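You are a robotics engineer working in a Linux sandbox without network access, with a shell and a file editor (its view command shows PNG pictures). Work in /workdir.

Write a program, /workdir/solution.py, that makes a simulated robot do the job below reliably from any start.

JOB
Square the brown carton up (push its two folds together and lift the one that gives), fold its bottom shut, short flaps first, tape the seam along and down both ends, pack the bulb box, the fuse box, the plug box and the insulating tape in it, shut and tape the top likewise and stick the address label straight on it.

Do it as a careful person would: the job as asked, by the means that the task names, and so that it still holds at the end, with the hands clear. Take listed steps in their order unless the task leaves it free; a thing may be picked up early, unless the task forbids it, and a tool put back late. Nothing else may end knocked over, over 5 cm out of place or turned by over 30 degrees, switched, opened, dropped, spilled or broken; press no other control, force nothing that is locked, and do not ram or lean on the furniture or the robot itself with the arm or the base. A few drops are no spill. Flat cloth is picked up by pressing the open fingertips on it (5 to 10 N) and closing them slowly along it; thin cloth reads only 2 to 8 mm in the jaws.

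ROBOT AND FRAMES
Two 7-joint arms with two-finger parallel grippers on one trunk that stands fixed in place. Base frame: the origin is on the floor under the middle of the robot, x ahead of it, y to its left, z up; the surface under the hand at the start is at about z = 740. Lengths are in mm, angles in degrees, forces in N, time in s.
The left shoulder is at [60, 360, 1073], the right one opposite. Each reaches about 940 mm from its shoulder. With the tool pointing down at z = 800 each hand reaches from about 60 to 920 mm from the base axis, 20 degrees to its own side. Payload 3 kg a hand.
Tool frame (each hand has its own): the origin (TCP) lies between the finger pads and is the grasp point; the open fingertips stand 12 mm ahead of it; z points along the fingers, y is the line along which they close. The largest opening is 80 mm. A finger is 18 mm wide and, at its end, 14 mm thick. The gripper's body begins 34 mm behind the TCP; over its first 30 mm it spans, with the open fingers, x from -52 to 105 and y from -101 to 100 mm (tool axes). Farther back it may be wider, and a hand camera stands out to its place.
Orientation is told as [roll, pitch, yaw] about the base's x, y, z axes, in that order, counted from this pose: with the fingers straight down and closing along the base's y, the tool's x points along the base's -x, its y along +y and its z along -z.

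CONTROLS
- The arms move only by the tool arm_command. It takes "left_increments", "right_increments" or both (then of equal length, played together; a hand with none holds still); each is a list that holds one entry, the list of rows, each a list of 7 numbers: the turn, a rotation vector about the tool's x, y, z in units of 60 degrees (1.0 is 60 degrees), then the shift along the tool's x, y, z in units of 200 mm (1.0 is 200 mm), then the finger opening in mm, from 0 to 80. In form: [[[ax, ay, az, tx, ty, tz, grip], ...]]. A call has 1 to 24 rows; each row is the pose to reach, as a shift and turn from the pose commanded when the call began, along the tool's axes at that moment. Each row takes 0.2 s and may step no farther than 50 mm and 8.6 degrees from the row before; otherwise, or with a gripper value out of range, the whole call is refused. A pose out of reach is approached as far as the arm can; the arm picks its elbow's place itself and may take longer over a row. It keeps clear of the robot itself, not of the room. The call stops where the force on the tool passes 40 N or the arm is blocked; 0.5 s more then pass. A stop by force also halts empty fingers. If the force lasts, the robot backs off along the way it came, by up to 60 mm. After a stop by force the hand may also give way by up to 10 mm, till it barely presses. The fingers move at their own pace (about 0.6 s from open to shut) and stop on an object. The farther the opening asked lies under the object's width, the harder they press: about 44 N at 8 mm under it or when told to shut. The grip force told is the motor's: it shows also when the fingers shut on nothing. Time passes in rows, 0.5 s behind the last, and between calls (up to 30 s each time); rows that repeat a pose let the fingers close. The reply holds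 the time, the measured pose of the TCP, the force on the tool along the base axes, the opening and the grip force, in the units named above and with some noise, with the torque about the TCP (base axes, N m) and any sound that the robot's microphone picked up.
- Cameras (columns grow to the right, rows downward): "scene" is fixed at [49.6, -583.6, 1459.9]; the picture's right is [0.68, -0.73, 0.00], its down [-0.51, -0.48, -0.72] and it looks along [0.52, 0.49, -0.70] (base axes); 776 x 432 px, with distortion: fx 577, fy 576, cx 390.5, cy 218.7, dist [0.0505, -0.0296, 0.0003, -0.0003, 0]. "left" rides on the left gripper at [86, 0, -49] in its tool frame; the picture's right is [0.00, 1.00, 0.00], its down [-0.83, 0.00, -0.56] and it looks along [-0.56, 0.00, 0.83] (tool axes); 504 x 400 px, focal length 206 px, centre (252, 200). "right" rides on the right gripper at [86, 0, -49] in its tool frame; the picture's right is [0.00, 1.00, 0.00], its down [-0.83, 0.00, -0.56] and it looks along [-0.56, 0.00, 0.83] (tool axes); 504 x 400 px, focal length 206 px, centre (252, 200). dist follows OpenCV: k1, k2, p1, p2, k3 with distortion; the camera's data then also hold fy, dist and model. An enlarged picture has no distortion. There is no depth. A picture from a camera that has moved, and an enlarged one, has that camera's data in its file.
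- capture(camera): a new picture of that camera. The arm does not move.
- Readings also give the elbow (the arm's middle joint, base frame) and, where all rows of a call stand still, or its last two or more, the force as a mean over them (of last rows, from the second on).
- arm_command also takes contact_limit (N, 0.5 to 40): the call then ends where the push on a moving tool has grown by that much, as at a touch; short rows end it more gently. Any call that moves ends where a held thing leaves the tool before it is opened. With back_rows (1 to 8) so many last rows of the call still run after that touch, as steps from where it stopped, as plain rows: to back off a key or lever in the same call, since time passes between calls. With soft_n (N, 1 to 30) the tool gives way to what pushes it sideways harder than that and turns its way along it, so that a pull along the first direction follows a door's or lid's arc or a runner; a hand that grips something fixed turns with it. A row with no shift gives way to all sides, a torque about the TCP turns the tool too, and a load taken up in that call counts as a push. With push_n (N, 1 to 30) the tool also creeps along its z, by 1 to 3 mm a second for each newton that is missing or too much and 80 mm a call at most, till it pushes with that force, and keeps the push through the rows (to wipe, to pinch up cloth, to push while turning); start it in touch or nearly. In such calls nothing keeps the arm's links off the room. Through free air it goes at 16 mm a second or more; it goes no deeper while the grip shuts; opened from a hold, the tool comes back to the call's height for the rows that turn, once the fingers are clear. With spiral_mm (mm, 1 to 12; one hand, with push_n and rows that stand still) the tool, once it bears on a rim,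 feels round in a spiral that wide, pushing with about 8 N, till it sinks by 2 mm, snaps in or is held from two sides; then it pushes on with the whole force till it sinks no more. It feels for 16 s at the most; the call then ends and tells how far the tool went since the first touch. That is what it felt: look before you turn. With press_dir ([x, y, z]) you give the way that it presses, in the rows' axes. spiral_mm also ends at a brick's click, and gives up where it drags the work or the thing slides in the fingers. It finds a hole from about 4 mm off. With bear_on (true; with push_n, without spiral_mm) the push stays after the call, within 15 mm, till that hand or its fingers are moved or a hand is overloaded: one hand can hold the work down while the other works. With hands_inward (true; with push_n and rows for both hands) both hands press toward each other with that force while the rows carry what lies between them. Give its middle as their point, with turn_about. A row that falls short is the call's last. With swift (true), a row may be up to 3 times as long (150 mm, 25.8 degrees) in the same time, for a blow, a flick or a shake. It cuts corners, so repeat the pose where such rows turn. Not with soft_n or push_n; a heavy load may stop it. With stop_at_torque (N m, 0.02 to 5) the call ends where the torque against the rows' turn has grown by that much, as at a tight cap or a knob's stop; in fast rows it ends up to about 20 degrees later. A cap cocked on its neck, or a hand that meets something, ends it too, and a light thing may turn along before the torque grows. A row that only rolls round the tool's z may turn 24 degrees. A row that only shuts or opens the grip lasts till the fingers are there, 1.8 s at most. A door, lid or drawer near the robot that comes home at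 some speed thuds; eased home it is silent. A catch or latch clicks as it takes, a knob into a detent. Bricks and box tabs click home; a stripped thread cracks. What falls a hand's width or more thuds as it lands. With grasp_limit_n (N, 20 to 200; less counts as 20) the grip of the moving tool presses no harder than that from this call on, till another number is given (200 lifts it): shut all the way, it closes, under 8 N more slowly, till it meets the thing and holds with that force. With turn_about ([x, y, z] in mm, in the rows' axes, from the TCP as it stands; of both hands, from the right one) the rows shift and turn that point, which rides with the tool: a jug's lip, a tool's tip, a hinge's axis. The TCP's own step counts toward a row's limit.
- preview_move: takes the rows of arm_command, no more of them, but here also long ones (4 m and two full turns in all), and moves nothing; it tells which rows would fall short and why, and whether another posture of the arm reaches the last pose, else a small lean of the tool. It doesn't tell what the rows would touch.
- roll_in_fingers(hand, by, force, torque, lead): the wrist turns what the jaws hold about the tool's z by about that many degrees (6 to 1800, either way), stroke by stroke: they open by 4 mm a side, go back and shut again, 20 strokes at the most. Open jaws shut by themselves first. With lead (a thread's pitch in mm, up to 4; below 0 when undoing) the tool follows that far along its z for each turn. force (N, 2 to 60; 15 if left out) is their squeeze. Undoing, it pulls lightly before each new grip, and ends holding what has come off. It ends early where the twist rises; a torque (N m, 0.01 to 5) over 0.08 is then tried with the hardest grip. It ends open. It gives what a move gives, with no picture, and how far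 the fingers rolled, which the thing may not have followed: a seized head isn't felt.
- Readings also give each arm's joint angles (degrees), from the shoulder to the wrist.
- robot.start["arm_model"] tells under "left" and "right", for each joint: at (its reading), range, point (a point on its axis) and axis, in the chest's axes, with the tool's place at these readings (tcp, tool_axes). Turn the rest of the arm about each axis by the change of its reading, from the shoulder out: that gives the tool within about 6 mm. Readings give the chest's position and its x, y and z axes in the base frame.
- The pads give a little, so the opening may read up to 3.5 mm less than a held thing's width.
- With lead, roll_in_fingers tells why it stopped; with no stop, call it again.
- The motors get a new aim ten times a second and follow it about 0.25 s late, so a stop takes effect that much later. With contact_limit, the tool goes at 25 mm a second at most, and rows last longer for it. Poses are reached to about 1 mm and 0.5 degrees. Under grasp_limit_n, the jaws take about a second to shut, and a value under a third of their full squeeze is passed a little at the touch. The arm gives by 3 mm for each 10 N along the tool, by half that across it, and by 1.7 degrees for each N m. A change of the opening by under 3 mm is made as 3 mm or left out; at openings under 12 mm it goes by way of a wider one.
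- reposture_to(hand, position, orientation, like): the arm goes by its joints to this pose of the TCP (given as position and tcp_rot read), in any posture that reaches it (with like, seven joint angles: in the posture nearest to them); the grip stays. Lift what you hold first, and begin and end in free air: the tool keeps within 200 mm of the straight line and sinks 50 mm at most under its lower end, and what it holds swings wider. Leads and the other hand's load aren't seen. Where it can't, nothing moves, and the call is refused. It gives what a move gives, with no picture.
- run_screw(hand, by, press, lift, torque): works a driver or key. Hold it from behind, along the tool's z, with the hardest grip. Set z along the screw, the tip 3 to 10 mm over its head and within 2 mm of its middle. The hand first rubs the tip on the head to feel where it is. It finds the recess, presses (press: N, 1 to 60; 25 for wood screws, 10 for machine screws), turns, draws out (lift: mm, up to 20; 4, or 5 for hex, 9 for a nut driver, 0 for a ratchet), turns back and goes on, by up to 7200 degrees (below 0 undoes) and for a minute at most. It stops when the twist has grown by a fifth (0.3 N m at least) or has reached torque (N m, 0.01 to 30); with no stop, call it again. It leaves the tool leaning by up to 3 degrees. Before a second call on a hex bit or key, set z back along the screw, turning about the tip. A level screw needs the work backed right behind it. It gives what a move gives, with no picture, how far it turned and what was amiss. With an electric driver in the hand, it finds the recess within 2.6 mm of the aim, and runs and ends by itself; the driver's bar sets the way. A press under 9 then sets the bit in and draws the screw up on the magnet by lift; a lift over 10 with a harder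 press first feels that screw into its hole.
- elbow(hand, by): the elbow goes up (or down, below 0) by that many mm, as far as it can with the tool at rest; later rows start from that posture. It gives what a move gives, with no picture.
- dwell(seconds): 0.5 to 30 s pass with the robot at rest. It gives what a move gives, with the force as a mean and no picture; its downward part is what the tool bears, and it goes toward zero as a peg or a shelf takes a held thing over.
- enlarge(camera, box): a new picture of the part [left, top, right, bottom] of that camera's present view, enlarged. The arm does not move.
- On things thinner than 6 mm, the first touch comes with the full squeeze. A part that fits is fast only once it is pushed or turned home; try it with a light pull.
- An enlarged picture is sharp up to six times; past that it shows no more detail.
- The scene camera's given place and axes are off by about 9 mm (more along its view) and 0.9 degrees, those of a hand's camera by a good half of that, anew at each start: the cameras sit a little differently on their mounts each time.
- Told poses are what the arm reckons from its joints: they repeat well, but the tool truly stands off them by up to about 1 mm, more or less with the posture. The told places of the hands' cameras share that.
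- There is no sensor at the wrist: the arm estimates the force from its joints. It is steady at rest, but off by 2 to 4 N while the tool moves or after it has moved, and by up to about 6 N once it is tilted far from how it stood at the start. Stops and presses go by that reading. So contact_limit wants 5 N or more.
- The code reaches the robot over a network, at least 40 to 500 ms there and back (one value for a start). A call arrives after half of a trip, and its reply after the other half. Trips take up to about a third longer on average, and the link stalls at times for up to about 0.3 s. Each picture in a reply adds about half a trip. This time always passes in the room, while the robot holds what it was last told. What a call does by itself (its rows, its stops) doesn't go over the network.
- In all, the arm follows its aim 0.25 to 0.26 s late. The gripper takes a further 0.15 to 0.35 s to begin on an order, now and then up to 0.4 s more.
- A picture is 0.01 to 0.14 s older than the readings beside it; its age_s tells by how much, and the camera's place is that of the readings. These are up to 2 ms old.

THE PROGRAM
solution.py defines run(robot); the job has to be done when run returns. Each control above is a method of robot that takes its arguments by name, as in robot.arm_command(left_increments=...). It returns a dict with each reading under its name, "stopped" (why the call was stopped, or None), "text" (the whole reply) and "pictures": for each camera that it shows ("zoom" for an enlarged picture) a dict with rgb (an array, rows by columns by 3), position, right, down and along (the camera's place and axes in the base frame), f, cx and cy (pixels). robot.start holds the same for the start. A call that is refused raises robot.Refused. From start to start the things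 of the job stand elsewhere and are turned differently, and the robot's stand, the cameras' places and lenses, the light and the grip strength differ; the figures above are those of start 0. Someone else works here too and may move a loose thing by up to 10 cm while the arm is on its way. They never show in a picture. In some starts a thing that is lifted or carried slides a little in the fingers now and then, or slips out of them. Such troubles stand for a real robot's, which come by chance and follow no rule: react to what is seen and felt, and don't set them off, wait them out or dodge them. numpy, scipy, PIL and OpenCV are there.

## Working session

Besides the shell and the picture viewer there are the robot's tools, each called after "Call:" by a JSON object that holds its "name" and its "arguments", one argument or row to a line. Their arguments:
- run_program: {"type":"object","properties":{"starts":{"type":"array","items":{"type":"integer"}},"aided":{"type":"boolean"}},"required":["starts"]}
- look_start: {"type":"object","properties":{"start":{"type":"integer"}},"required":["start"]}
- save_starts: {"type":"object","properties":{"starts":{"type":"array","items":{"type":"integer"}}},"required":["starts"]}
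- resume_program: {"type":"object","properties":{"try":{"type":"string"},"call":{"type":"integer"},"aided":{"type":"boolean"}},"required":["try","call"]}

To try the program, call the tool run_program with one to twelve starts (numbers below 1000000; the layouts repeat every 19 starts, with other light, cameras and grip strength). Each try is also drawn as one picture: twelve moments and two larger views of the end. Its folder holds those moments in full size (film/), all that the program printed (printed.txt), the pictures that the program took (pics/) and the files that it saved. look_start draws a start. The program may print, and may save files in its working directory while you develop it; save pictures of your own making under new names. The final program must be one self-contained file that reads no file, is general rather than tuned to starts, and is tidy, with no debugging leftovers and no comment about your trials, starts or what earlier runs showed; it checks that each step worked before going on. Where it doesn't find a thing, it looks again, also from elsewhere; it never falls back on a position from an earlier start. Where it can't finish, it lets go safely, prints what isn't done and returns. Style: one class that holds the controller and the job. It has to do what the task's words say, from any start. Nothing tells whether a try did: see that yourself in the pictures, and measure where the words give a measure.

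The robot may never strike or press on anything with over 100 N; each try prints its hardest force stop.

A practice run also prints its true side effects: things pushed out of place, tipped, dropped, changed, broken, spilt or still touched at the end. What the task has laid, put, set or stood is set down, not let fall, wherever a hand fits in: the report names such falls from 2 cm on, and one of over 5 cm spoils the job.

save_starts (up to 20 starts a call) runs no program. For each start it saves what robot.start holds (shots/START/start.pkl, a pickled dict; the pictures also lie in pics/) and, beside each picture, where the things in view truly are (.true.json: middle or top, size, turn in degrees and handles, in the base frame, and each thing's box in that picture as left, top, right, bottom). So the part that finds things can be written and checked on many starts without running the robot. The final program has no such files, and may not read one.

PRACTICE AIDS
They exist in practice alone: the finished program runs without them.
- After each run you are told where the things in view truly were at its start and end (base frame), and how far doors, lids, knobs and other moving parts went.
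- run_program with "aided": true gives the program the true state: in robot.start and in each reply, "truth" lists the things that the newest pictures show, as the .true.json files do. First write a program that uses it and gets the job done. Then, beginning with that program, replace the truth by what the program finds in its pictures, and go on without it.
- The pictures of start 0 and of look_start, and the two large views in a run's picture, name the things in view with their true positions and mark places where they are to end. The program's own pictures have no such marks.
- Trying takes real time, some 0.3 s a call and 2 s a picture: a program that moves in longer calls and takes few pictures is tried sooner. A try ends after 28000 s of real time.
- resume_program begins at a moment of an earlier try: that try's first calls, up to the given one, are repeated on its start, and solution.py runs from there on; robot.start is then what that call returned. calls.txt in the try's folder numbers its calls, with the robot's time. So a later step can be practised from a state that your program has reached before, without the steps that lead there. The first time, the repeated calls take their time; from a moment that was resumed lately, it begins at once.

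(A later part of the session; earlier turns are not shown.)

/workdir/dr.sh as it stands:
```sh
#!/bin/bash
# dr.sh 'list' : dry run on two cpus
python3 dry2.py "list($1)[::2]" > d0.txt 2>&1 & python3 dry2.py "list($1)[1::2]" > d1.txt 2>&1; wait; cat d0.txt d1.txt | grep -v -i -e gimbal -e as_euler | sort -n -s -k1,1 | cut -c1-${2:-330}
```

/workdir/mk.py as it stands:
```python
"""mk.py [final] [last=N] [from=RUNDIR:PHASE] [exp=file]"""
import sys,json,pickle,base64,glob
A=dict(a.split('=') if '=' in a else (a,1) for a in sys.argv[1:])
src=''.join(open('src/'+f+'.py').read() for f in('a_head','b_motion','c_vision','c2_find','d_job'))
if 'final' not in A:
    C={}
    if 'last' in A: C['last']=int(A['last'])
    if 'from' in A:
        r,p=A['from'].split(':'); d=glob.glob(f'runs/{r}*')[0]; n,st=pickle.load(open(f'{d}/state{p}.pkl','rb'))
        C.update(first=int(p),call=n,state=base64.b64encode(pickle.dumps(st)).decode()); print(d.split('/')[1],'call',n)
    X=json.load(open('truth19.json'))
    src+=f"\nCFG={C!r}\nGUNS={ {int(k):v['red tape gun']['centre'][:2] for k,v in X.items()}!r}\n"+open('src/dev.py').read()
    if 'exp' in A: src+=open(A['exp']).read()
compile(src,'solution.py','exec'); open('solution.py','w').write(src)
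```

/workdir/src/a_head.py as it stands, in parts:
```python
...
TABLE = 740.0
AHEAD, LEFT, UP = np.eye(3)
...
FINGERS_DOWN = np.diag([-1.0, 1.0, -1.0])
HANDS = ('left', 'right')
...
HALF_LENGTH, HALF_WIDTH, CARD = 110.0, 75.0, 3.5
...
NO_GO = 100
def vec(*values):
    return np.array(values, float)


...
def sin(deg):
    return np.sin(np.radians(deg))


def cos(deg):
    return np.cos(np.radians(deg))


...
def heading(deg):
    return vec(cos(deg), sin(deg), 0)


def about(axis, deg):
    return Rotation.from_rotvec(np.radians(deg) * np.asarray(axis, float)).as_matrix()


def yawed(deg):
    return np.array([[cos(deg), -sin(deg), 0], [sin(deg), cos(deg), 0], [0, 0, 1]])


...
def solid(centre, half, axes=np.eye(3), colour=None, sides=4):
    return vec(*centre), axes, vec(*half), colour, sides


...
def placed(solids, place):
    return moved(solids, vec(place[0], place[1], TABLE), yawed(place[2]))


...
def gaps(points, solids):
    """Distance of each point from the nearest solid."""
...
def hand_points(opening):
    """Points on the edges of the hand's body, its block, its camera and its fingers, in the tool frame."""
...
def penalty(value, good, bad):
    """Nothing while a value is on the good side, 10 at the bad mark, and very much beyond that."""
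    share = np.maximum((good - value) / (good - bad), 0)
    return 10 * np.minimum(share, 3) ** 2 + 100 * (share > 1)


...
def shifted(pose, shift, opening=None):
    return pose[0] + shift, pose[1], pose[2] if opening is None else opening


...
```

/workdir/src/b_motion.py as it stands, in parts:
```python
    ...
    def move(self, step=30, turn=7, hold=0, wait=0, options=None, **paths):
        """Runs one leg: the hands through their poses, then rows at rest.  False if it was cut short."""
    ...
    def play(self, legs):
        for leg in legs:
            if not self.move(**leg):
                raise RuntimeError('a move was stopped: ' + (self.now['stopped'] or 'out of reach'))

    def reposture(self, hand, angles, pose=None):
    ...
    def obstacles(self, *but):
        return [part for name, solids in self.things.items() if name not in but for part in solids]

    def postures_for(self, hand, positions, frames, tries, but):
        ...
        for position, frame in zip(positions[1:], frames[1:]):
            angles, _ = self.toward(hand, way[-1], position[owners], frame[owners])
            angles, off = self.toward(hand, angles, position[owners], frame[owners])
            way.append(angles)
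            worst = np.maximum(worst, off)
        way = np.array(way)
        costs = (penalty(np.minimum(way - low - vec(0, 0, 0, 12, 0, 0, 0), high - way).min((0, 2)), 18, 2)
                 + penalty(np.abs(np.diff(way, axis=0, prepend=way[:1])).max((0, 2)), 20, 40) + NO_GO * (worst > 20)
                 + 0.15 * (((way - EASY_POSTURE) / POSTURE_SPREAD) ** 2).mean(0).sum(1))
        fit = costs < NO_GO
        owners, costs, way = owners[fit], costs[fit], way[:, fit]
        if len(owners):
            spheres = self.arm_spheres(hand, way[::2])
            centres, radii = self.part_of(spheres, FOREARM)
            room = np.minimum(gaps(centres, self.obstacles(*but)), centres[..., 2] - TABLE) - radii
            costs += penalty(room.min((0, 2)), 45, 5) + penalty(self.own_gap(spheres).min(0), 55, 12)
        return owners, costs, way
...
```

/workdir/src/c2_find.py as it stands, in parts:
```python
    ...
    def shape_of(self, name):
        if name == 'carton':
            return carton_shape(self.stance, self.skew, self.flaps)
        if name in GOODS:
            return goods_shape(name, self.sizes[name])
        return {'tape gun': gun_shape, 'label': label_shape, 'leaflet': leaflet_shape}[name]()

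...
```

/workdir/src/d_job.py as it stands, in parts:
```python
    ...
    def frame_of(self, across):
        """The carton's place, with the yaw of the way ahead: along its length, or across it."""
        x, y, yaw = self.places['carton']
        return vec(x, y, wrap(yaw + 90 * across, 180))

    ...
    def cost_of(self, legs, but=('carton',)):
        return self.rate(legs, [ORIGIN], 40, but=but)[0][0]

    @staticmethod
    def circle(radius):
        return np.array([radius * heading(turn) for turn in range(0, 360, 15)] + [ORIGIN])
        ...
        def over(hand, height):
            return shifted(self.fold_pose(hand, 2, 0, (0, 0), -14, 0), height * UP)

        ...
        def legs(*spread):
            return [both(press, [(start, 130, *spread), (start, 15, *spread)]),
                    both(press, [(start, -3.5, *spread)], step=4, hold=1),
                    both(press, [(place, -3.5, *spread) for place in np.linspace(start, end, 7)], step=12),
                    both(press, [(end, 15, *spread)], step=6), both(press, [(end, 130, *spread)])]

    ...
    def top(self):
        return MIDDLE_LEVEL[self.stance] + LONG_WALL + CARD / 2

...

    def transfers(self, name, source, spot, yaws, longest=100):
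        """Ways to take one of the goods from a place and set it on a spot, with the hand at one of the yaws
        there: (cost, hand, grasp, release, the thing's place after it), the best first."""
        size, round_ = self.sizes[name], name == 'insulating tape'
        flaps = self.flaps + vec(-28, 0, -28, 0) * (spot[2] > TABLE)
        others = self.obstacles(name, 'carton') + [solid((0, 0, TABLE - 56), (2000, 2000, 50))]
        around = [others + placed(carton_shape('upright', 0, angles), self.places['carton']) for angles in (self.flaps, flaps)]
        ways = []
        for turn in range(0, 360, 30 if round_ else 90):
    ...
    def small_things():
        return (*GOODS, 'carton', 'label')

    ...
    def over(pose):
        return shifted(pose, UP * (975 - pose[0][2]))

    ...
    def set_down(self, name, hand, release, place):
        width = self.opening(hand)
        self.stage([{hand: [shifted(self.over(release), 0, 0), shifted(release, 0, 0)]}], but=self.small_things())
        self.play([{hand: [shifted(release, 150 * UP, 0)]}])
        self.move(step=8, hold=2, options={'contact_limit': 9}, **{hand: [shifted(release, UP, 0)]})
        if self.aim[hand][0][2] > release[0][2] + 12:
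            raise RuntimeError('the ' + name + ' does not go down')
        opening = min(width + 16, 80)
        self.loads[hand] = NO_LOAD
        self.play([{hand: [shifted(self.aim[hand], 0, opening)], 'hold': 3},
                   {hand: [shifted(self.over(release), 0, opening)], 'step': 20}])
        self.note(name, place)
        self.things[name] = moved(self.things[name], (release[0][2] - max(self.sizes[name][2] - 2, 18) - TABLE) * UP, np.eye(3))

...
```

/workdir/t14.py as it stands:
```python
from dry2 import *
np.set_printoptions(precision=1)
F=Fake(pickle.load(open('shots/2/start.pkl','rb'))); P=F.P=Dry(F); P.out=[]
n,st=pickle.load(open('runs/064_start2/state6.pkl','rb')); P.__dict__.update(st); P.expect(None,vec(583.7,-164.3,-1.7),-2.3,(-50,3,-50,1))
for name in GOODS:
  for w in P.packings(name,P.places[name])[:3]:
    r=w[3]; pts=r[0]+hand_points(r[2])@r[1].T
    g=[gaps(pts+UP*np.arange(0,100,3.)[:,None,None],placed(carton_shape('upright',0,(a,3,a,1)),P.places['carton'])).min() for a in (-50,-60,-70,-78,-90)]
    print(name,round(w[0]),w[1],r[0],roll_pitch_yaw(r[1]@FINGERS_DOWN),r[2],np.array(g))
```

```bash
cd /workdir; python3 - <<'E'
s=open('src/d_job.py').read()
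a=s.index("    def transfers("); b=s.index("    @staticmethod\n    def small_things")
new='''    def inside_costs(self, points):
        """How tight the open carton is for sets of points that come down into it.  The long flaps give."""
        frame = self.frame_of(False)
        _, aside, above = np.abs((points - vec(*frame[:2], 0)) @ yawed(frame[2])).T
        beyond, above = aside - HALF_WIDTH, above - self.top()
        least, most = (np.maximum(-beyond, above * sin(angle) - beyond * cos(angle)).min(0) for angle in (50, 78))
        return penalty(most, 10, 2) + 0.25 * np.maximum(3 - least, 0)

    def transfers(self, name, source, spot, yaws, longest=100):
        """Ways to take one of the goods from a place and set it on a spot, with the hand at one of the yaws
        there: (cost, hand, grasp, release, the thing's place after it), the best first."""
        size, round_, inside = self.sizes[name], name == 'insulating tape', spot[2] > TABLE
        others = self.obstacles(name, 'carton') + [solid((0, 0, TABLE - 56), (2000, 2000, 50))]
        carton = placed(self.shape_of('carton'), self.places['carton'])
        ways = []
        for turn in range(0, 360, 30 if round_ else 90):
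            length, width = size[:2] if turn % 180 == 0 else size[1::-1]
            if width > 70 or length > longest:
                continue
            opening = min(80, width + 20)
            reach = 0 if round_ else length / 2 - 12
            holds = list(itertools.product(range(0, 31, 5), np.unique(np.linspace(-reach, reach, 7)), (-4, 1)))

            def poses(point, yaw):
                return [(point + max(size[2] + rise, 18) * UP - offset * heading(yaw),
                         yawed(yaw) @ FINGERS_DOWN @ about(LEFT, pitch), opening) for pitch, offset, rise in holds]

            def tightness(some, within):
                points = np.array([position + hand_points(opening) @ axes.T for position, axes, _ in some])
                if within:
                    return penalty(gaps(points, others).min(1), 9, 2) + self.inside_costs(points)
                rooms = gaps(points + UP * np.arange(0, 71, 14)[:, None, None, None], others + carton)
                return penalty(rooms.min((0, 2)), 9, 2)

            grasps = poses(vec(source[0], source[1], TABLE), source[2] + turn)
            taking = tightness(grasps, False) + np.abs(holds - vec(0, 0, -4)) @ (0.02, 0.05, 0.6) + 0.04 * width
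            for yaw in yaws * bool(taking.min() < NO_GO):
                releases = poses(spot, yaw)
                costs = taking + tightness(releases, inside)
                best = costs.argmin()
                for hand in HANDS * bool(costs[best] < NO_GO):
                    reaching = sum(self.cost_of([{hand: [self.over(pose), pose]}], self.small_things())
                                   for pose in (grasps[best], releases[best]))
                    ways.append((costs[best] + reaching, hand, grasps[best], releases[best], vec(*spot[:2], yaw - turn)))
        return sorted((way for way in ways if way[0] < NO_GO), key=lambda way: way[0])

'''
s=s[:a]+new+s[b:]
s=s.replace("self.move(step=8, hold=2, options={'contact_limit': 9}, **{hand: [shifted(release, UP, 0)]})","self.move(step=8, hold=2, options={'contact_limit': 14}, **{hand: [shifted(release, UP, 0)]})")
open('src/d_job.py','w').write(s)
s=open('src/b_motion.py').read()
s=s.replace("+ 0.15 * (((way - EASY","+ 0.3 * (((way - EASY")
s=s.replace("""        for leg in legs:
            if not self.move(**leg):
                raise RuntimeError('a move was stopped: ' + (self.now['stopped'] or 'out of reach'))
""","""        \"\"\"Runs the legs.  If the last of several is out of reach, each hand goes as far as it can.\"\"\"
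        for leg in legs:
            if self.move(**leg):
                continue
            if self.now['stopped'] or leg is legs[0] or leg is not legs[-1]:
                raise RuntimeError('a move was stopped: ' + (self.now['stopped'] or 'out of reach'))
            for hand in leg.keys() & HANDS:
                self.move(**{hand: leg[hand]}) or self.move(**{hand: [shifted(self.aim[hand], 80 * UP)]})
""")
open('src/b_motion.py','w').write(s)
E
sed -i 's/for a in (-50,-60,-70,-78,-90)\]/for a in (-50,-60,-70,-78)]/; s/r\[2\])@r\[1\].T/r[2])@r[1].T; pts=pts[np.abs(pts[:,0]-584)<95]/' t14.py; time python3 t14.py
```

```text
bulb box 5 right [ 583.1 -183.1  779.5] [-0.  25.  88.3] 60 [ 5.6 10.2 10.2 10.2]
bulb box 5 right [ 582.8 -193.3  779.5] [-0.  30.  88.3] 60 [ 9.5 14.5 14.7 14.8]
bulb box 8 left [ 582.8 -193.3  779.5] [-0.  30.  88.3] 60 [ 9.5 14.5 14.7 14.8]
fuse box 7 right [ 582.8 -196.3  803.5] [ 0.  20.  88.3] 80 [ 5.  15.6 25.1 25.1]
fuse box 7 right [ 582.1 -217.3  803.5] [-0.  30.  88.3] 62 [8.2 8.2 8.2 8.2]
fuse box 9 right [ 582.5 -203.3  803.5] [-0.  25.  88.3] 62 [11.  22.3 22.8 22.8]
plug box 14 right [ 585.3 -110.   779.5] [ -0.   30.  -91.7] 80 [-1.3  3.7  6.9  6.9]
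plug box 16 left [ 584.8 -128.6  779.5] [ -0.   30.  -91.7] 80 [ 5.2 13.  14.  14.4]
plug box 17 left [ 585.3 -110.   779.5] [ -0.   30.  -91.7] 80 [-1.3  3.7  6.9  6.9]
insulating tape 6 right [ 584.9 -122.3  801.5] [  0.   25.  -91.7] 74 [ 7.6 19.  19.8 19.8]
insulating tape 6 right [ 584.9 -122.3  801.5] [  0.   25.  -91.7] 74 [ 7.6 19.  19.8 19.8]
insulating tape 12 left [ 584.9 -122.3  801.5] [  0.   25.  -91.7] 74 [ 7.6 19.  19.8 19.8]
real	0m6.167s
user	0m5.903s
sys	0m0.224s
```

```bash
cd /workdir; python3 mk.py; ./dr.sh '[5,13]' 700
```

```text
5 |fint |squc [ 490 -242 20]c15 |stau [ 457 -177 20]c19 |folb [ 529 -225 30]c18 |tapb |turo [ 517 -225 30]c21 [ 587 -201 0]c18 |pacp bulb:r4 fuse:r5 plug:r24 insu:r6 |folt [ 577 -177 0]c2 [ 529 -225 30]c14 |tapt |labl calls 472 t982 cpu50 []
13 |fint |squc [ 572 -232 20]c24 drag[-48 -3 21] [ 572 -232 20]c16 |stau [ 542 -160 10]c37 |folb [ 599 -184 20]c23 |tapb |turo [ 587 -160 0]c18 [ 597 -160 0]c22 |pacp bulb:r8 fuse:r7 plug:r33 FAIL cannot take the insulating tape @pack/next_transfer/next_transfer calls 285 t593 cpu112 []
```

Call:
{"name": "run_program", "arguments": {
  "starts": [1,2,8,15,5,6],
  "aided": true
}}

```text
start 1: the program ran to its end; ended at 845 s after 444 calls; force stops 1, the hardest at 58 N; side effects: parcel left top is still touched; parcel right top is still touched; picture: runs/072_start1/film.png
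truly, at the start (base frame, mm): brown carton middle [483.0, -180.0, 742.0], turned -90.0 degrees; bulb box middle [356.0, -7.0, 760.0], turned -16.0 degrees; brown carton inside top [438.0, -180.0, 818.0], turned -90.0 degrees; fuse box middle [368.0, 104.0, 752.0], turned -15.0 degrees; plug box middle [505.0, 132.0, 760.0], turned 32.0 degrees; insulating tape middle [505.0, -36.0, 749.0], turned -77.0 degrees; address label middle [608.0, 75.0, 815.0], turned -90.0 degrees; label feeder middle [634.0, 75.0, 777.0], turned -90.0 degrees; brown carton back wall middle [483.0, -330.0, 751.0], turned to 178.0 degrees (shut 90.0, open 0.0); brown carton back bottom flap middle [394.0, -330.0, 751.0], turned to 0.0 degrees (shut 90.0, open 0.0); brown carton left wall middle [483.0, -145.0, 748.0], turned to 2.0 degrees (shut 90.0, open 0.0); brown carton right wall middle [483.0, -365.0, 744.0], turned to 2.0 degrees (shut 90.0, open 0.0); brown carton front bottom flap middle [394.0, -180.0, 742.0], turned to 0.0 degrees (shut 90.0, open 0.0); brown carton back top flap middle [572.0, -330.0, 751.0], turned to 0.0 degrees (shut 90.0, open 0.0); brown carton left bottom flap middle [398.0, -145.0, 748.0], turned to 0.0 degrees (shut 90.0, open 0.0); brown carton right bottom flap middle [398.0, -365.0, 744.0], turned to -0.0 degrees (shut 90.0, open 0.0)
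truly, at the end (base frame, mm): brown carton middle [647.0, -221.0, 793.0], turned -81.0 degrees; bulb box middle [541.0, -238.0, 765.0], turned -171.0 degrees; fuse box middle [539.0, -239.0, 797.0], turned -171.0 degrees; plug box middle [619.0, -226.0, 764.0], turned 99.0 degrees; insulating tape middle [613.0, -228.0, 794.0], turned 54.0 degrees; address label middle [608.0, 75.0, 815.0], turned -90.0 degrees; brown carton left top flap middle [555.0, -125.0, 878.0], turned to 2.5 degrees (shut 90.0, open 0.0); brown carton right top flap middle [588.0, -343.0, 878.0], turned to 2.4 degrees (shut 90.0, open 0.0); brown carton left wall middle [554.0, -124.0, 793.0], turned to 88.5 degrees (shut 90.0, open 0.0); brown carton right wall middle [588.0, -345.0, 794.0], turned to 88.5 degrees (shut 90.0, open 0.0); brown carton left bottom flap middle [561.0, -162.0, 747.0], turned to 89.9 degrees (shut 90.0, open 0.0); brown carton right bottom flap middle [581.0, -308.0, 747.0], turned to 89.9 degrees (shut 90.0, open 0.0); brown carton back top flap middle [499.0, -247.0, 883.0], turned to 4.4 degrees (shut 90.0, open 0.0); brown carton front top flap middle [647.0, -221.0, 882.0], turned to 0.0 degrees (shut 90.0, open 0.0); brown carton back wall middle [495.0, -248.0, 794.0], turned to 91.5 degrees (shut 90.0, open 0.0); label feeder middle [634.0, 75.0, 777.0], turned -90.0 degrees
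truly, parts that move: brown carton back wall turns from 90 (shut) to 0 (open) degrees: 178 at the start, 45.8 to 178 on the way, 91.5 at the end; brown carton back bottom flap turns from 90 (shut) to 0 (open) degrees: 0 at the start, -0.2 to 90.3 on the way, 90.2 at the end; brown carton left wall turns from 90 (shut) to 0 (open) degrees: 2 at the start, 2 to 134.2 on the way, 88.5 at the end; brown carton right wall turns from 90 (shut) to 0 (open) degrees: 2 at the start, 2 to 134.2 on the way, 88.5 at the end; brown carton front bottom flap turns from 90 (shut) to 0 (open) degrees: 0 at the start, 0 to 90.4 on the way, 90.2 at the end; brown carton back top flap turns from 90 (shut) to 0 (open) degrees: 0 at the start, -88.3 to 19.9 on the way, 4.4 at the end; brown carton left bottom flap turns from 90 (shut) to 0 (open) degrees: 0 at the start, 0 to 146.9 on the way, 89.9 at the end; brown carton right bottom flap turns from 90 (shut) to 0 (open) degrees: -0 at the start, -0 to 149.2 on the way, 89.9 at the end
Stopped: a move was stopped: stopped in row 9 (left hand): the force on the tool passed its limit at 58 N (the readings are from after the stop); the commanded pose is now the measured one. Not done: folding the top, taping the top, labelling, end.

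start 2: the program ran to its end; ended at 824 s after 416 calls; force stops 1, the hardest at 54 N; side effects: parcel left top is still touched; parcel right top is still touched; picture: runs/072_start2/film.png
truly, at the start (base frame, mm): brown carton middle [506.0, -113.0, 742.0], turned -53.0 degrees; bulb box middle [366.0, 139.0, 760.0], turned -1.0 degrees; brown carton inside top [471.0, -140.0, 818.0], turned -53.0 degrees; fuse box middle [394.0, 218.0, 752.0], turned 35.0 degrees; plug box middle [495.0, 236.0, 760.0], turned 6.0 degrees; insulating tape middle [486.0, 127.0, 749.0], turned -88.0 degrees; address label middle [608.0, 143.0, 815.0], turned -88.0 degrees; brown carton back bottom flap middle [526.0, -286.0, 751.0], turned to 0.0 degrees (shut 90.0, open 0.0); brown carton back wall middle [597.0, -232.0, 751.0], turned to 178.0 degrees (shut 90.0, open 0.0); brown carton right bottom flap middle [551.0, -311.0, 744.0], turned to -0.0 degrees (shut 90.0, open 0.0); brown carton front bottom flap middle [435.0, -167.0, 742.0], turned to 0.0 degrees (shut 90.0, open 0.0); brown carton left bottom flap middle [417.0, -136.0, 748.0], turned to 0.0 degrees (shut 90.0, open 0.0); brown carton back top flap middle [668.0, -178.0, 751.0], turned to 0.0 degrees (shut 90.0, open 0.0); red tape gun middle [494.0, -457.0, 769.0], turned 16.0 degrees; brown carton left wall middle [485.0, -85.0, 748.0], turned to 2.0 degrees (shut 90.0, open 0.0); brown carton front top flap middle [577.0, -59.0, 742.0], turned to 0.0 degrees (shut 90.0, open 0.0)
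truly, at the end (base frame, mm): brown carton middle [517.0, -172.0, 792.0], turned 98.0 degrees; bulb box middle [620.0, -154.0, 764.0], turned 8.0 degrees; brown carton inside top [593.0, -161.0, 748.0], turned 98.0 degrees; fuse box middle [622.0, -155.0, 796.0], turned 8.0 degrees; plug box middle [548.0, -165.0, 764.0], turned -82.0 degrees; insulating tape middle [552.0, -164.0, 793.0], turned 100.0 degrees; address label middle [608.0, 143.0, 815.0], turned -88.0 degrees; brown carton right top flap middle [577.0, -50.0, 877.0], turned to 2.4 degrees (shut 90.0, open 0.0); brown carton left top flap middle [608.0, -268.0, 877.0], turned to 2.5 degrees (shut 90.0, open 0.0); brown carton right wall middle [577.0, -48.0, 792.0], turned to 88.0 degrees (shut 90.0, open 0.0); brown carton left wall middle [608.0, -269.0, 792.0], turned to 88.0 degrees (shut 90.0, open 0.0); brown carton right bottom flap middle [583.0, -86.0, 746.0], turned to 89.9 degrees (shut 90.0, open 0.0); brown carton left bottom flap middle [601.0, -232.0, 746.0], turned to 89.9 degrees (shut 90.0, open 0.0); brown carton back top flap middle [665.0, -146.0, 881.0], turned to 4.1 degrees (shut 90.0, open 0.0); brown carton front top flap middle [517.0, -172.0, 881.0], turned to -0.1 degrees (shut 90.0, open 0.0); label feeder middle [634.0, 144.0, 777.0], turned -88.0 degrees
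truly, parts that move: brown carton back bottom flap turns from 90 (shut) to 0 (open) degrees: 0 at the start, -0.2 to 90.1 on the way, 90 at the end; brown carton back wall turns from 90 (shut) to 0 (open) degrees: 178 at the start, 46 to 178 on the way, 92 at the end; brown carton right bottom flap turns from 90 (shut) to 0 (open) degrees: -0 at the start, -0 to 148.8 on the way, 89.9 at the end; brown carton front bottom flap turns from 90 (shut) to 0 (open) degrees: 0 at the start, 0 to 90.3 on the way, 90.2 at the end; brown carton left bottom flap turns from 90 (shut) to 0 (open) degrees: 0 at the start, 0 to 147.3 on the way, 89.9 at the end; brown carton back top flap turns from 90 (shut) to 0 (open) degrees: 0 at the start, -87.6 to 19.4 on the way, 4.1 at the end; brown carton left wall turns from 90 (shut) to 0 (open) degrees: 2 at the start, 2 to 134 on the way, 88 at the end; brown carton front top flap turns from 90 (shut) to 0 (open) degrees: 0 at the start, -86.7 to 17.6 on the way, -0.1 at the end
Stopped: a move was stopped: stopped in row 9 (left hand): the force on the tool passed its limit at 54 N (the readings are from after the stop); the commanded pose is now the measured one. Not done: folding the top, taping the top, labelling, end.

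start 8: the program ran to its end; ended at 719 s after 345 calls; force stops 0; side effects: none; picture: runs/072_start8/film.png
truly, at the start (base frame, mm): brown carton middle [521.0, -150.0, 742.0], turned -77.0 degrees; bulb box middle [446.0, 64.0, 760.0], turned -59.0 degrees; brown carton inside top [478.0, -160.0, 818.0], turned -77.0 degrees; fuse box middle [413.0, 178.0, 752.0], turned -68.0 degrees; plug box middle [539.0, 159.0, 760.0], turned 160.0 degrees; insulating tape middle [549.0, 32.0, 749.0], turned -160.0 degrees; address label middle [661.0, 60.0, 815.0], turned -80.0 degrees; brown carton back top flap middle [642.0, -275.0, 751.0], turned to 0.0 degrees (shut 90.0, open 0.0); brown carton back wall middle [556.0, -296.0, 751.0], turned to 178.0 degrees (shut 90.0, open 0.0); brown carton right top flap middle [646.0, -310.0, 744.0], turned to -0.0 degrees (shut 90.0, open 0.0); brown carton right wall middle [564.0, -330.0, 744.0], turned to 2.0 degrees (shut 90.0, open 0.0); brown carton front top flap middle [607.0, -129.0, 742.0], turned to 0.0 degrees (shut 90.0, open 0.0); brown carton left top flap middle [596.0, -96.0, 748.0], turned to 0.0 degrees (shut 90.0, open 0.0); brown carton back bottom flap middle [469.0, -316.0, 751.0], turned to 0.0 degrees (shut 90.0, open 0.0); brown carton left wall middle [513.0, -116.0, 748.0], turned to 2.0 degrees (shut 90.0, open 0.0); brown carton right bottom flap middle [481.0, -350.0, 744.0], turned to -0.0 degrees (shut 90.0, open 0.0)
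truly, at the end (base frame, mm): brown carton middle [600.0, -152.0, 792.0], turned -1.0 degrees; bulb box middle [603.0, -258.0, 764.0], turned -91.0 degrees; brown carton inside top [598.0, -229.0, 748.0], turned -1.0 degrees; fuse box middle [600.0, -263.0, 796.0], turned -91.0 degrees; plug box middle [602.0, -182.0, 764.0], turned -1.0 degrees; insulating tape middle [550.0, 33.0, 749.0], turned -150.0 degrees; address label middle [661.0, 60.0, 815.0], turned -80.0 degrees; brown carton front top flap middle [600.0, -122.0, 867.0], turned to -50.8 degrees (shut 90.0, open 0.0); label feeder middle [686.0, 65.0, 777.0], turned -80.0 degrees; brown carton left top flap middle [488.0, -227.0, 877.0], turned to -0.4 degrees (shut 90.0, open 0.0); brown carton left wall middle [488.0, -227.0, 792.0], turned to 88.5 degrees (shut 90.0, open 0.0); brown carton right top flap middle [711.0, -231.0, 877.0], turned to 1.3 degrees (shut 90.0, open 0.0); brown carton front bottom flap middle [599.0, -190.0, 742.0], turned to 90.2 degrees (shut 90.0, open 0.0); brown carton left bottom flap middle [527.0, -227.0, 746.0], turned to 89.9 degrees (shut 90.0, open 0.0); brown carton right wall middle [712.0, -231.0, 792.0], turned to 88.5 degrees (shut 90.0, open 0.0); brown carton right bottom flap middle [674.0, -231.0, 746.0], turned to 89.9 degrees (shut 90.0, open 0.0)
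truly, parts that move: brown carton back top flap turns from 90 (shut) to 0 (open) degrees: 0 at the start, -87.7 to 1 on the way, -51.4 at the end; brown carton back wall turns from 90 (shut) to 0 (open) degrees: 178 at the start, 45.9 to 178 on the way, 91.5 at the end; brown carton right top flap turns from 90 (shut) to 0 (open) degrees: -0 at the start, -0 to 1.3 on the way, 1.3 at the end; brown carton right wall turns from 90 (shut) to 0 (open) degrees: 2 at the start, 2 to 134.1 on the way, 88.5 at the end; brown carton front top flap turns from 90 (shut) to 0 (open) degrees: 0 at the start, -86.7 to 2.4 on the way, -50.8 at the end; brown carton left top flap turns from 90 (shut) to 0 (open) degrees: 0 at the start, -0.4 to 0.4 on the way, -0.4 at the end; brown carton back bottom flap turns from 90 (shut) to 0 (open) degrees: 0 at the start, -0.2 to 90.3 on the way, 90.2 at the end; brown carton left wall turns from 90 (shut) to 0 (open) degrees: 2 at the start, 2 to 134.1 on the way, 88.5 at the end
Stopped: a move was stopped: stopped (right hand): the held thing left the tool; the commanded pose is now the measured one. Not done: packing, folding the top, taping the top, labelling, end.

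start 15: the program ran to its end; ended at 523 s after 259 calls; force stops 0; side effects: parcel is still touched; parcel back is still touched; picture: runs/072_start15/film.png
truly, at the start (base frame, mm): brown carton middle [427.0, -180.0, 742.0], turned -83.0 degrees; bulb box middle [330.0, 7.0, 760.0], turned -36.0 degrees; brown carton inside top [383.0, -186.0, 818.0], turned -83.0 degrees; fuse box middle [395.0, 105.0, 752.0], turned -99.0 degrees; plug box middle [560.0, 116.0, 760.0], turned -168.0 degrees; insulating tape middle [430.0, 17.0, 749.0], turned 88.0 degrees; address label middle [575.0, -6.0, 815.0], turned -111.0 degrees; label feeder middle [599.0, -15.0, 777.0], turned -111.0 degrees; brown carton back top flap middle [533.0, -319.0, 751.0], turned to 0.0 degrees (shut 90.0, open 0.0); brown carton back wall middle [445.0, -329.0, 751.0], turned to 178.0 degrees (shut 90.0, open 0.0); box file middle [813.0, 65.0, 890.0], turned -88.0 degrees; brown carton right top flap middle [533.0, -354.0, 744.0], turned to -0.0 degrees (shut 90.0, open 0.0); brown carton right wall middle [449.0, -364.0, 744.0], turned to 2.0 degrees (shut 90.0, open 0.0); brown carton back bottom flap middle [356.0, -340.0, 751.0], turned to 0.0 degrees (shut 90.0, open 0.0); brown carton right bottom flap middle [364.0, -374.0, 744.0], turned to -0.0 degrees (shut 90.0, open 0.0); brown carton front top flap middle [515.0, -170.0, 742.0], turned to 0.0 degrees (shut 90.0, open 0.0)
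truly, at the end (base frame, mm): brown carton middle [380.0, -142.0, 881.0], turned -171.0 degrees; bulb box middle [330.0, 7.0, 760.0], turned -36.0 degrees; brown carton inside top [382.0, -231.0, 883.0], turned -171.0 degrees; fuse box middle [395.0, 105.0, 752.0], turned -99.0 degrees; plug box middle [560.0, 116.0, 760.0], turned -168.0 degrees; insulating tape middle [430.0, 17.0, 749.0], turned 88.0 degrees; address label middle [575.0, -6.0, 815.0], turned -111.0 degrees; brown carton front bottom flap middle [357.0, -201.0, 886.0], turned to 90.3 degrees (shut 90.0, open 0.0); brown carton back bottom flap middle [396.0, -267.0, 875.0], turned to 90.3 degrees (shut 90.0, open 0.0); brown carton back wall middle [458.0, -273.0, 866.0], turned to 92.6 degrees (shut 90.0, open 0.0); brown carton left bottom flap middle [390.0, -229.0, 953.0], turned to 90.0 degrees (shut 90.0, open 0.0); brown carton left wall middle [435.0, -205.0, 984.0], turned to 87.4 degrees (shut 90.0, open 0.0); brown carton right bottom flap middle [370.0, -235.0, 807.0], turned to 90.0 degrees (shut 90.0, open 0.0); brown carton front top flap middle [455.0, -96.0, 869.0], turned to 0.6 degrees (shut 90.0, open 0.0); brown carton back top flap middle [533.0, -227.0, 854.0], turned to 0.7 degrees (shut 90.0, open 0.0); brown carton right wall middle [403.0, -210.0, 763.0], turned to 87.4 degrees (shut 90.0, open 0.0)
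truly, parts that move: brown carton back top flap turns from 90 (shut) to 0 (open) degrees: 0 at the start, 0 to 1.4 on the way, 0.7 at the end; brown carton back wall turns from 90 (shut) to 0 (open) degrees: 178 at the start, 46.3 to 178 on the way, 92.6 at the end; brown carton right top flap turns from 90 (shut) to 0 (open) degrees: -0 at the start, -0 to -0 on the way, 0 at the end; brown carton right wall turns from 90 (shut) to 0 (open) degrees: 2 at the start, 2 to 133.7 on the way, 87.4 at the end; brown carton back bottom flap turns from 90 (shut) to 0 (open) degrees: 0 at the start, -0.4 to 90.3 on the way, 90.3 at the end; brown carton right bottom flap turns from 90 (shut) to 0 (open) degrees: -0 at the start, -0 to 149.9 on the way, 90 at the end; brown carton front top flap turns from 90 (shut) to 0 (open) degrees: 0 at the start, 0 to 2 on the way, 0.6 at the end; brown carton front bottom flap turns from 90 (shut) to 0 (open) degrees: 0 at the start, 0 to 90.3 on the way, 90.3 at the end
Stopped: a move was stopped: out of reach. Not done: turning it over, packing, folding the top, taping the top, labelling, end.

start 5: the program ran to its end; ended at 1122 s after 557 calls; force stops 0; side effects: none; picture: runs/072_start5/film.png
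truly, at the start (base frame, mm): bulb box middle [429.0, 35.0, 760.0], turned -114.0 degrees; brown carton inside top [422.0, -187.0, 818.0], turned -70.0 degrees; fuse box middle [455.0, 156.0, 752.0], turned -109.0 degrees; plug box middle [531.0, 182.0, 760.0], turned 94.0 degrees; insulating tape middle [567.0, 45.0, 749.0], turned -177.0 degrees; address label middle [676.0, 57.0, 815.0], turned -92.0 degrees; label feeder middle [702.0, 56.0, 777.0], turned -92.0 degrees; box file middle [913.0, 115.0, 890.0], turned -88.0 degrees; brown carton back top flap middle [599.0, -282.0, 751.0], turned to 0.0 degrees (shut 90.0, open 0.0); brown carton back wall middle [515.0, -313.0, 751.0], turned to 178.0 degrees (shut 90.0, open 0.0); brown carton right wall middle [528.0, -346.0, 744.0], turned to 2.0 degrees (shut 90.0, open 0.0); red tape gun middle [569.0, -509.0, 769.0], turned -3.0 degrees; brown carton back bottom flap middle [432.0, -343.0, 751.0], turned to 0.0 degrees (shut 90.0, open 0.0); brown carton right bottom flap middle [448.0, -375.0, 744.0], turned to -0.0 degrees (shut 90.0, open 0.0); brown carton front top flap middle [547.0, -141.0, 742.0], turned to 0.0 degrees (shut 90.0, open 0.0); carton leaflet middle [870.0, -244.0, 873.0], turned -87.0 degrees
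truly, at the end (base frame, mm): brown carton middle [487.0, -158.0, 792.0], turned 28.0 degrees; bulb box middle [539.0, -248.0, 764.0], turned -62.0 degrees; brown carton inside top [523.0, -226.0, 748.0], turned 28.0 degrees; fuse box middle [541.0, -252.0, 796.0], turned -152.0 degrees; plug box middle [503.0, -181.0, 763.0], turned -152.0 degrees; insulating tape middle [505.0, -185.0, 793.0], turned -32.0 degrees; address label middle [516.0, -187.0, 845.0], turned -62.0 degrees; brown carton left top flap middle [460.0, -258.0, 839.0], turned to 90.0 degrees (shut 90.0, open 0.0)
truly, parts that move: brown carton back top flap turns from 90 (shut) to 0 (open) degrees: 0 at the start, -87.5 to 89.9 on the way, 89.9 at the end; brown carton back wall turns from 90 (shut) to 0 (open) degrees: 178 at the start, 46.1 to 178 on the way, 92.5 at the end; brown carton right wall turns from 90 (shut) to 0 (open) degrees: 2 at the start, 2 to 133.9 on the way, 87.5 at the end; brown carton back bottom flap turns from 90 (shut) to 0 (open) degrees: 0 at the start, -0.2 to 90.1 on the way, 90 at the end; brown carton right bottom flap turns from 90 (shut) to 0 (open) degrees: -0 at the start, -0 to 147.6 on the way, 89.7 at the end; brown carton front top flap turns from 90 (shut) to 0 (open) degrees: 0 at the start, -86.5 to 90.3 on the way, 90.3 at the end; brown carton front bottom flap turns from 90 (shut) to 0 (open) degrees: 0 at the start, 0 to 90.3 on the way, 90 at the end; brown carton left wall turns from 90 (shut) to 0 (open) degrees: 2 at the start, 2 to 133.9 on the way, 87.5 at the end

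start 6: the program ran to its end; ended at 572 s after 255 calls; force stops 0; side effects: parcel is still touched; parcel back is still touched; picture: runs/072_start6/film.png
truly, at the start (base frame, mm): brown carton middle [387.0, -90.0, 742.0], turned -94.0 degrees; bulb box middle [397.0, 98.0, 760.0], turned 47.0 degrees; brown carton inside top [343.0, -87.0, 818.0], turned -94.0 degrees; fuse box middle [360.0, 204.0, 752.0], turned 7.0 degrees; plug box middle [449.0, 198.0, 760.0], turned 91.0 degrees; insulating tape middle [556.0, 58.0, 749.0], turned -54.0 degrees; address label middle [544.0, 194.0, 815.0], turned -80.0 degrees; carton leaflet middle [786.0, -145.0, 873.0], turned -94.0 degrees; label feeder middle [570.0, 199.0, 777.0], turned -80.0 degrees; brown carton back top flap middle [464.0, -247.0, 751.0], turned to 0.0 degrees (shut 90.0, open 0.0); brown carton front top flap middle [476.0, -97.0, 742.0], turned to 0.0 degrees (shut 90.0, open 0.0); brown carton left top flap middle [474.0, -62.0, 748.0], turned to 0.0 degrees (shut 90.0, open 0.0); box file middle [813.0, 165.0, 890.0], turned -88.0 degrees; twine spool middle [788.0, -475.0, 779.0], turned 90.0 degrees; red tape gun middle [503.0, -487.0, 769.0], turned 8.0 degrees; brown carton back wall middle [376.0, -240.0, 751.0], turned to 178.0 degrees (shut 90.0, open 0.0)
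truly, at the end (base frame, mm): brown carton middle [398.0, -153.0, 855.0], turned -51.0 degrees; bulb box middle [397.0, 98.0, 760.0], turned 47.0 degrees; brown carton inside top [412.0, -241.0, 858.0], turned -51.0 degrees; fuse box middle [360.0, 204.0, 752.0], turned 7.0 degrees; plug box middle [449.0, 198.0, 760.0], turned 91.0 degrees; insulating tape middle [556.0, 58.0, 749.0], turned -54.0 degrees; address label middle [544.0, 194.0, 815.0], turned -80.0 degrees; brown carton front bottom flap middle [383.0, -215.0, 856.0], turned to 90.3 degrees (shut 90.0, open 0.0); brown carton back bottom flap middle [432.0, -275.0, 852.0], turned to 90.0 degrees (shut 90.0, open 0.0); brown carton back wall middle [496.0, -272.0, 854.0], turned to 92.6 degrees (shut 90.0, open 0.0); brown carton left bottom flap middle [408.0, -239.0, 928.0], turned to 90.0 degrees (shut 90.0, open 0.0); brown carton left wall middle [444.0, -210.0, 966.0], turned to 87.4 degrees (shut 90.0, open 0.0); brown carton right bottom flap middle [413.0, -245.0, 781.0], turned to 90.0 degrees (shut 90.0, open 0.0); brown carton back top flap middle [564.0, -215.0, 854.0], turned to 0.5 degrees (shut 90.0, open 0.0); brown carton front top flap middle [467.0, -97.0, 855.0], turned to 0.8 degrees (shut 90.0, open 0.0); brown carton right wall middle [449.0, -215.0, 743.0], turned to 87.4 degrees (shut 90.0, open 0.0)
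truly, parts that move: brown carton back top flap turns from 90 (shut) to 0 (open) degrees: 0 at the start, 0 to 1.3 on the way, 0.5 at the end; brown carton front top flap turns from 90 (shut) to 0 (open) degrees: 0 at the start, 0 to 2.3 on the way, 0.8 at the end; brown carton left top flap turns from 90 (shut) to 0 (open) degrees: 0 at the start, 0 to 0 on the way, 0 at the end; brown carton back wall turns from 90 (shut) to 0 (open) degrees: 178 at the start, 46.1 to 178 on the way, 92.6 at the end; brown carton left wall turns from 90 (shut) to 0 (open) degrees: 2 at the start, 2 to 133.9 on the way, 87.4 at the end; brown carton back bottom flap turns from 90 (shut) to 0 (open) degrees: 0 at the start, -0.2 to 90 on the way, 90 at the end; brown carton front bottom flap turns from 90 (shut) to 0 (open) degrees: 0 at the start, 0 to 90.3 on the way, 90.3 at the end; brown carton right top flap turns from 90 (shut) to 0 (open) degrees: -0 at the start, -0 to -0 on the way, -0 at the end
Stopped: a move was stopped: out of reach. Not done: turning it over, packing, folding the top, taping the top, labelling, end.
```

```bash
cd /workdir && wc src/*.py
```

```text
   290   1791  12135 src/a_head.py
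   306   1995  18032 src/b_motion.py
   216   1472  12913 src/c2_find.py
   218   1575  13330 src/c_vision.py
   691   4623  39590 src/d_job.py
   112    891   7117 src/dev.py
  1833  12347 103117 total
```

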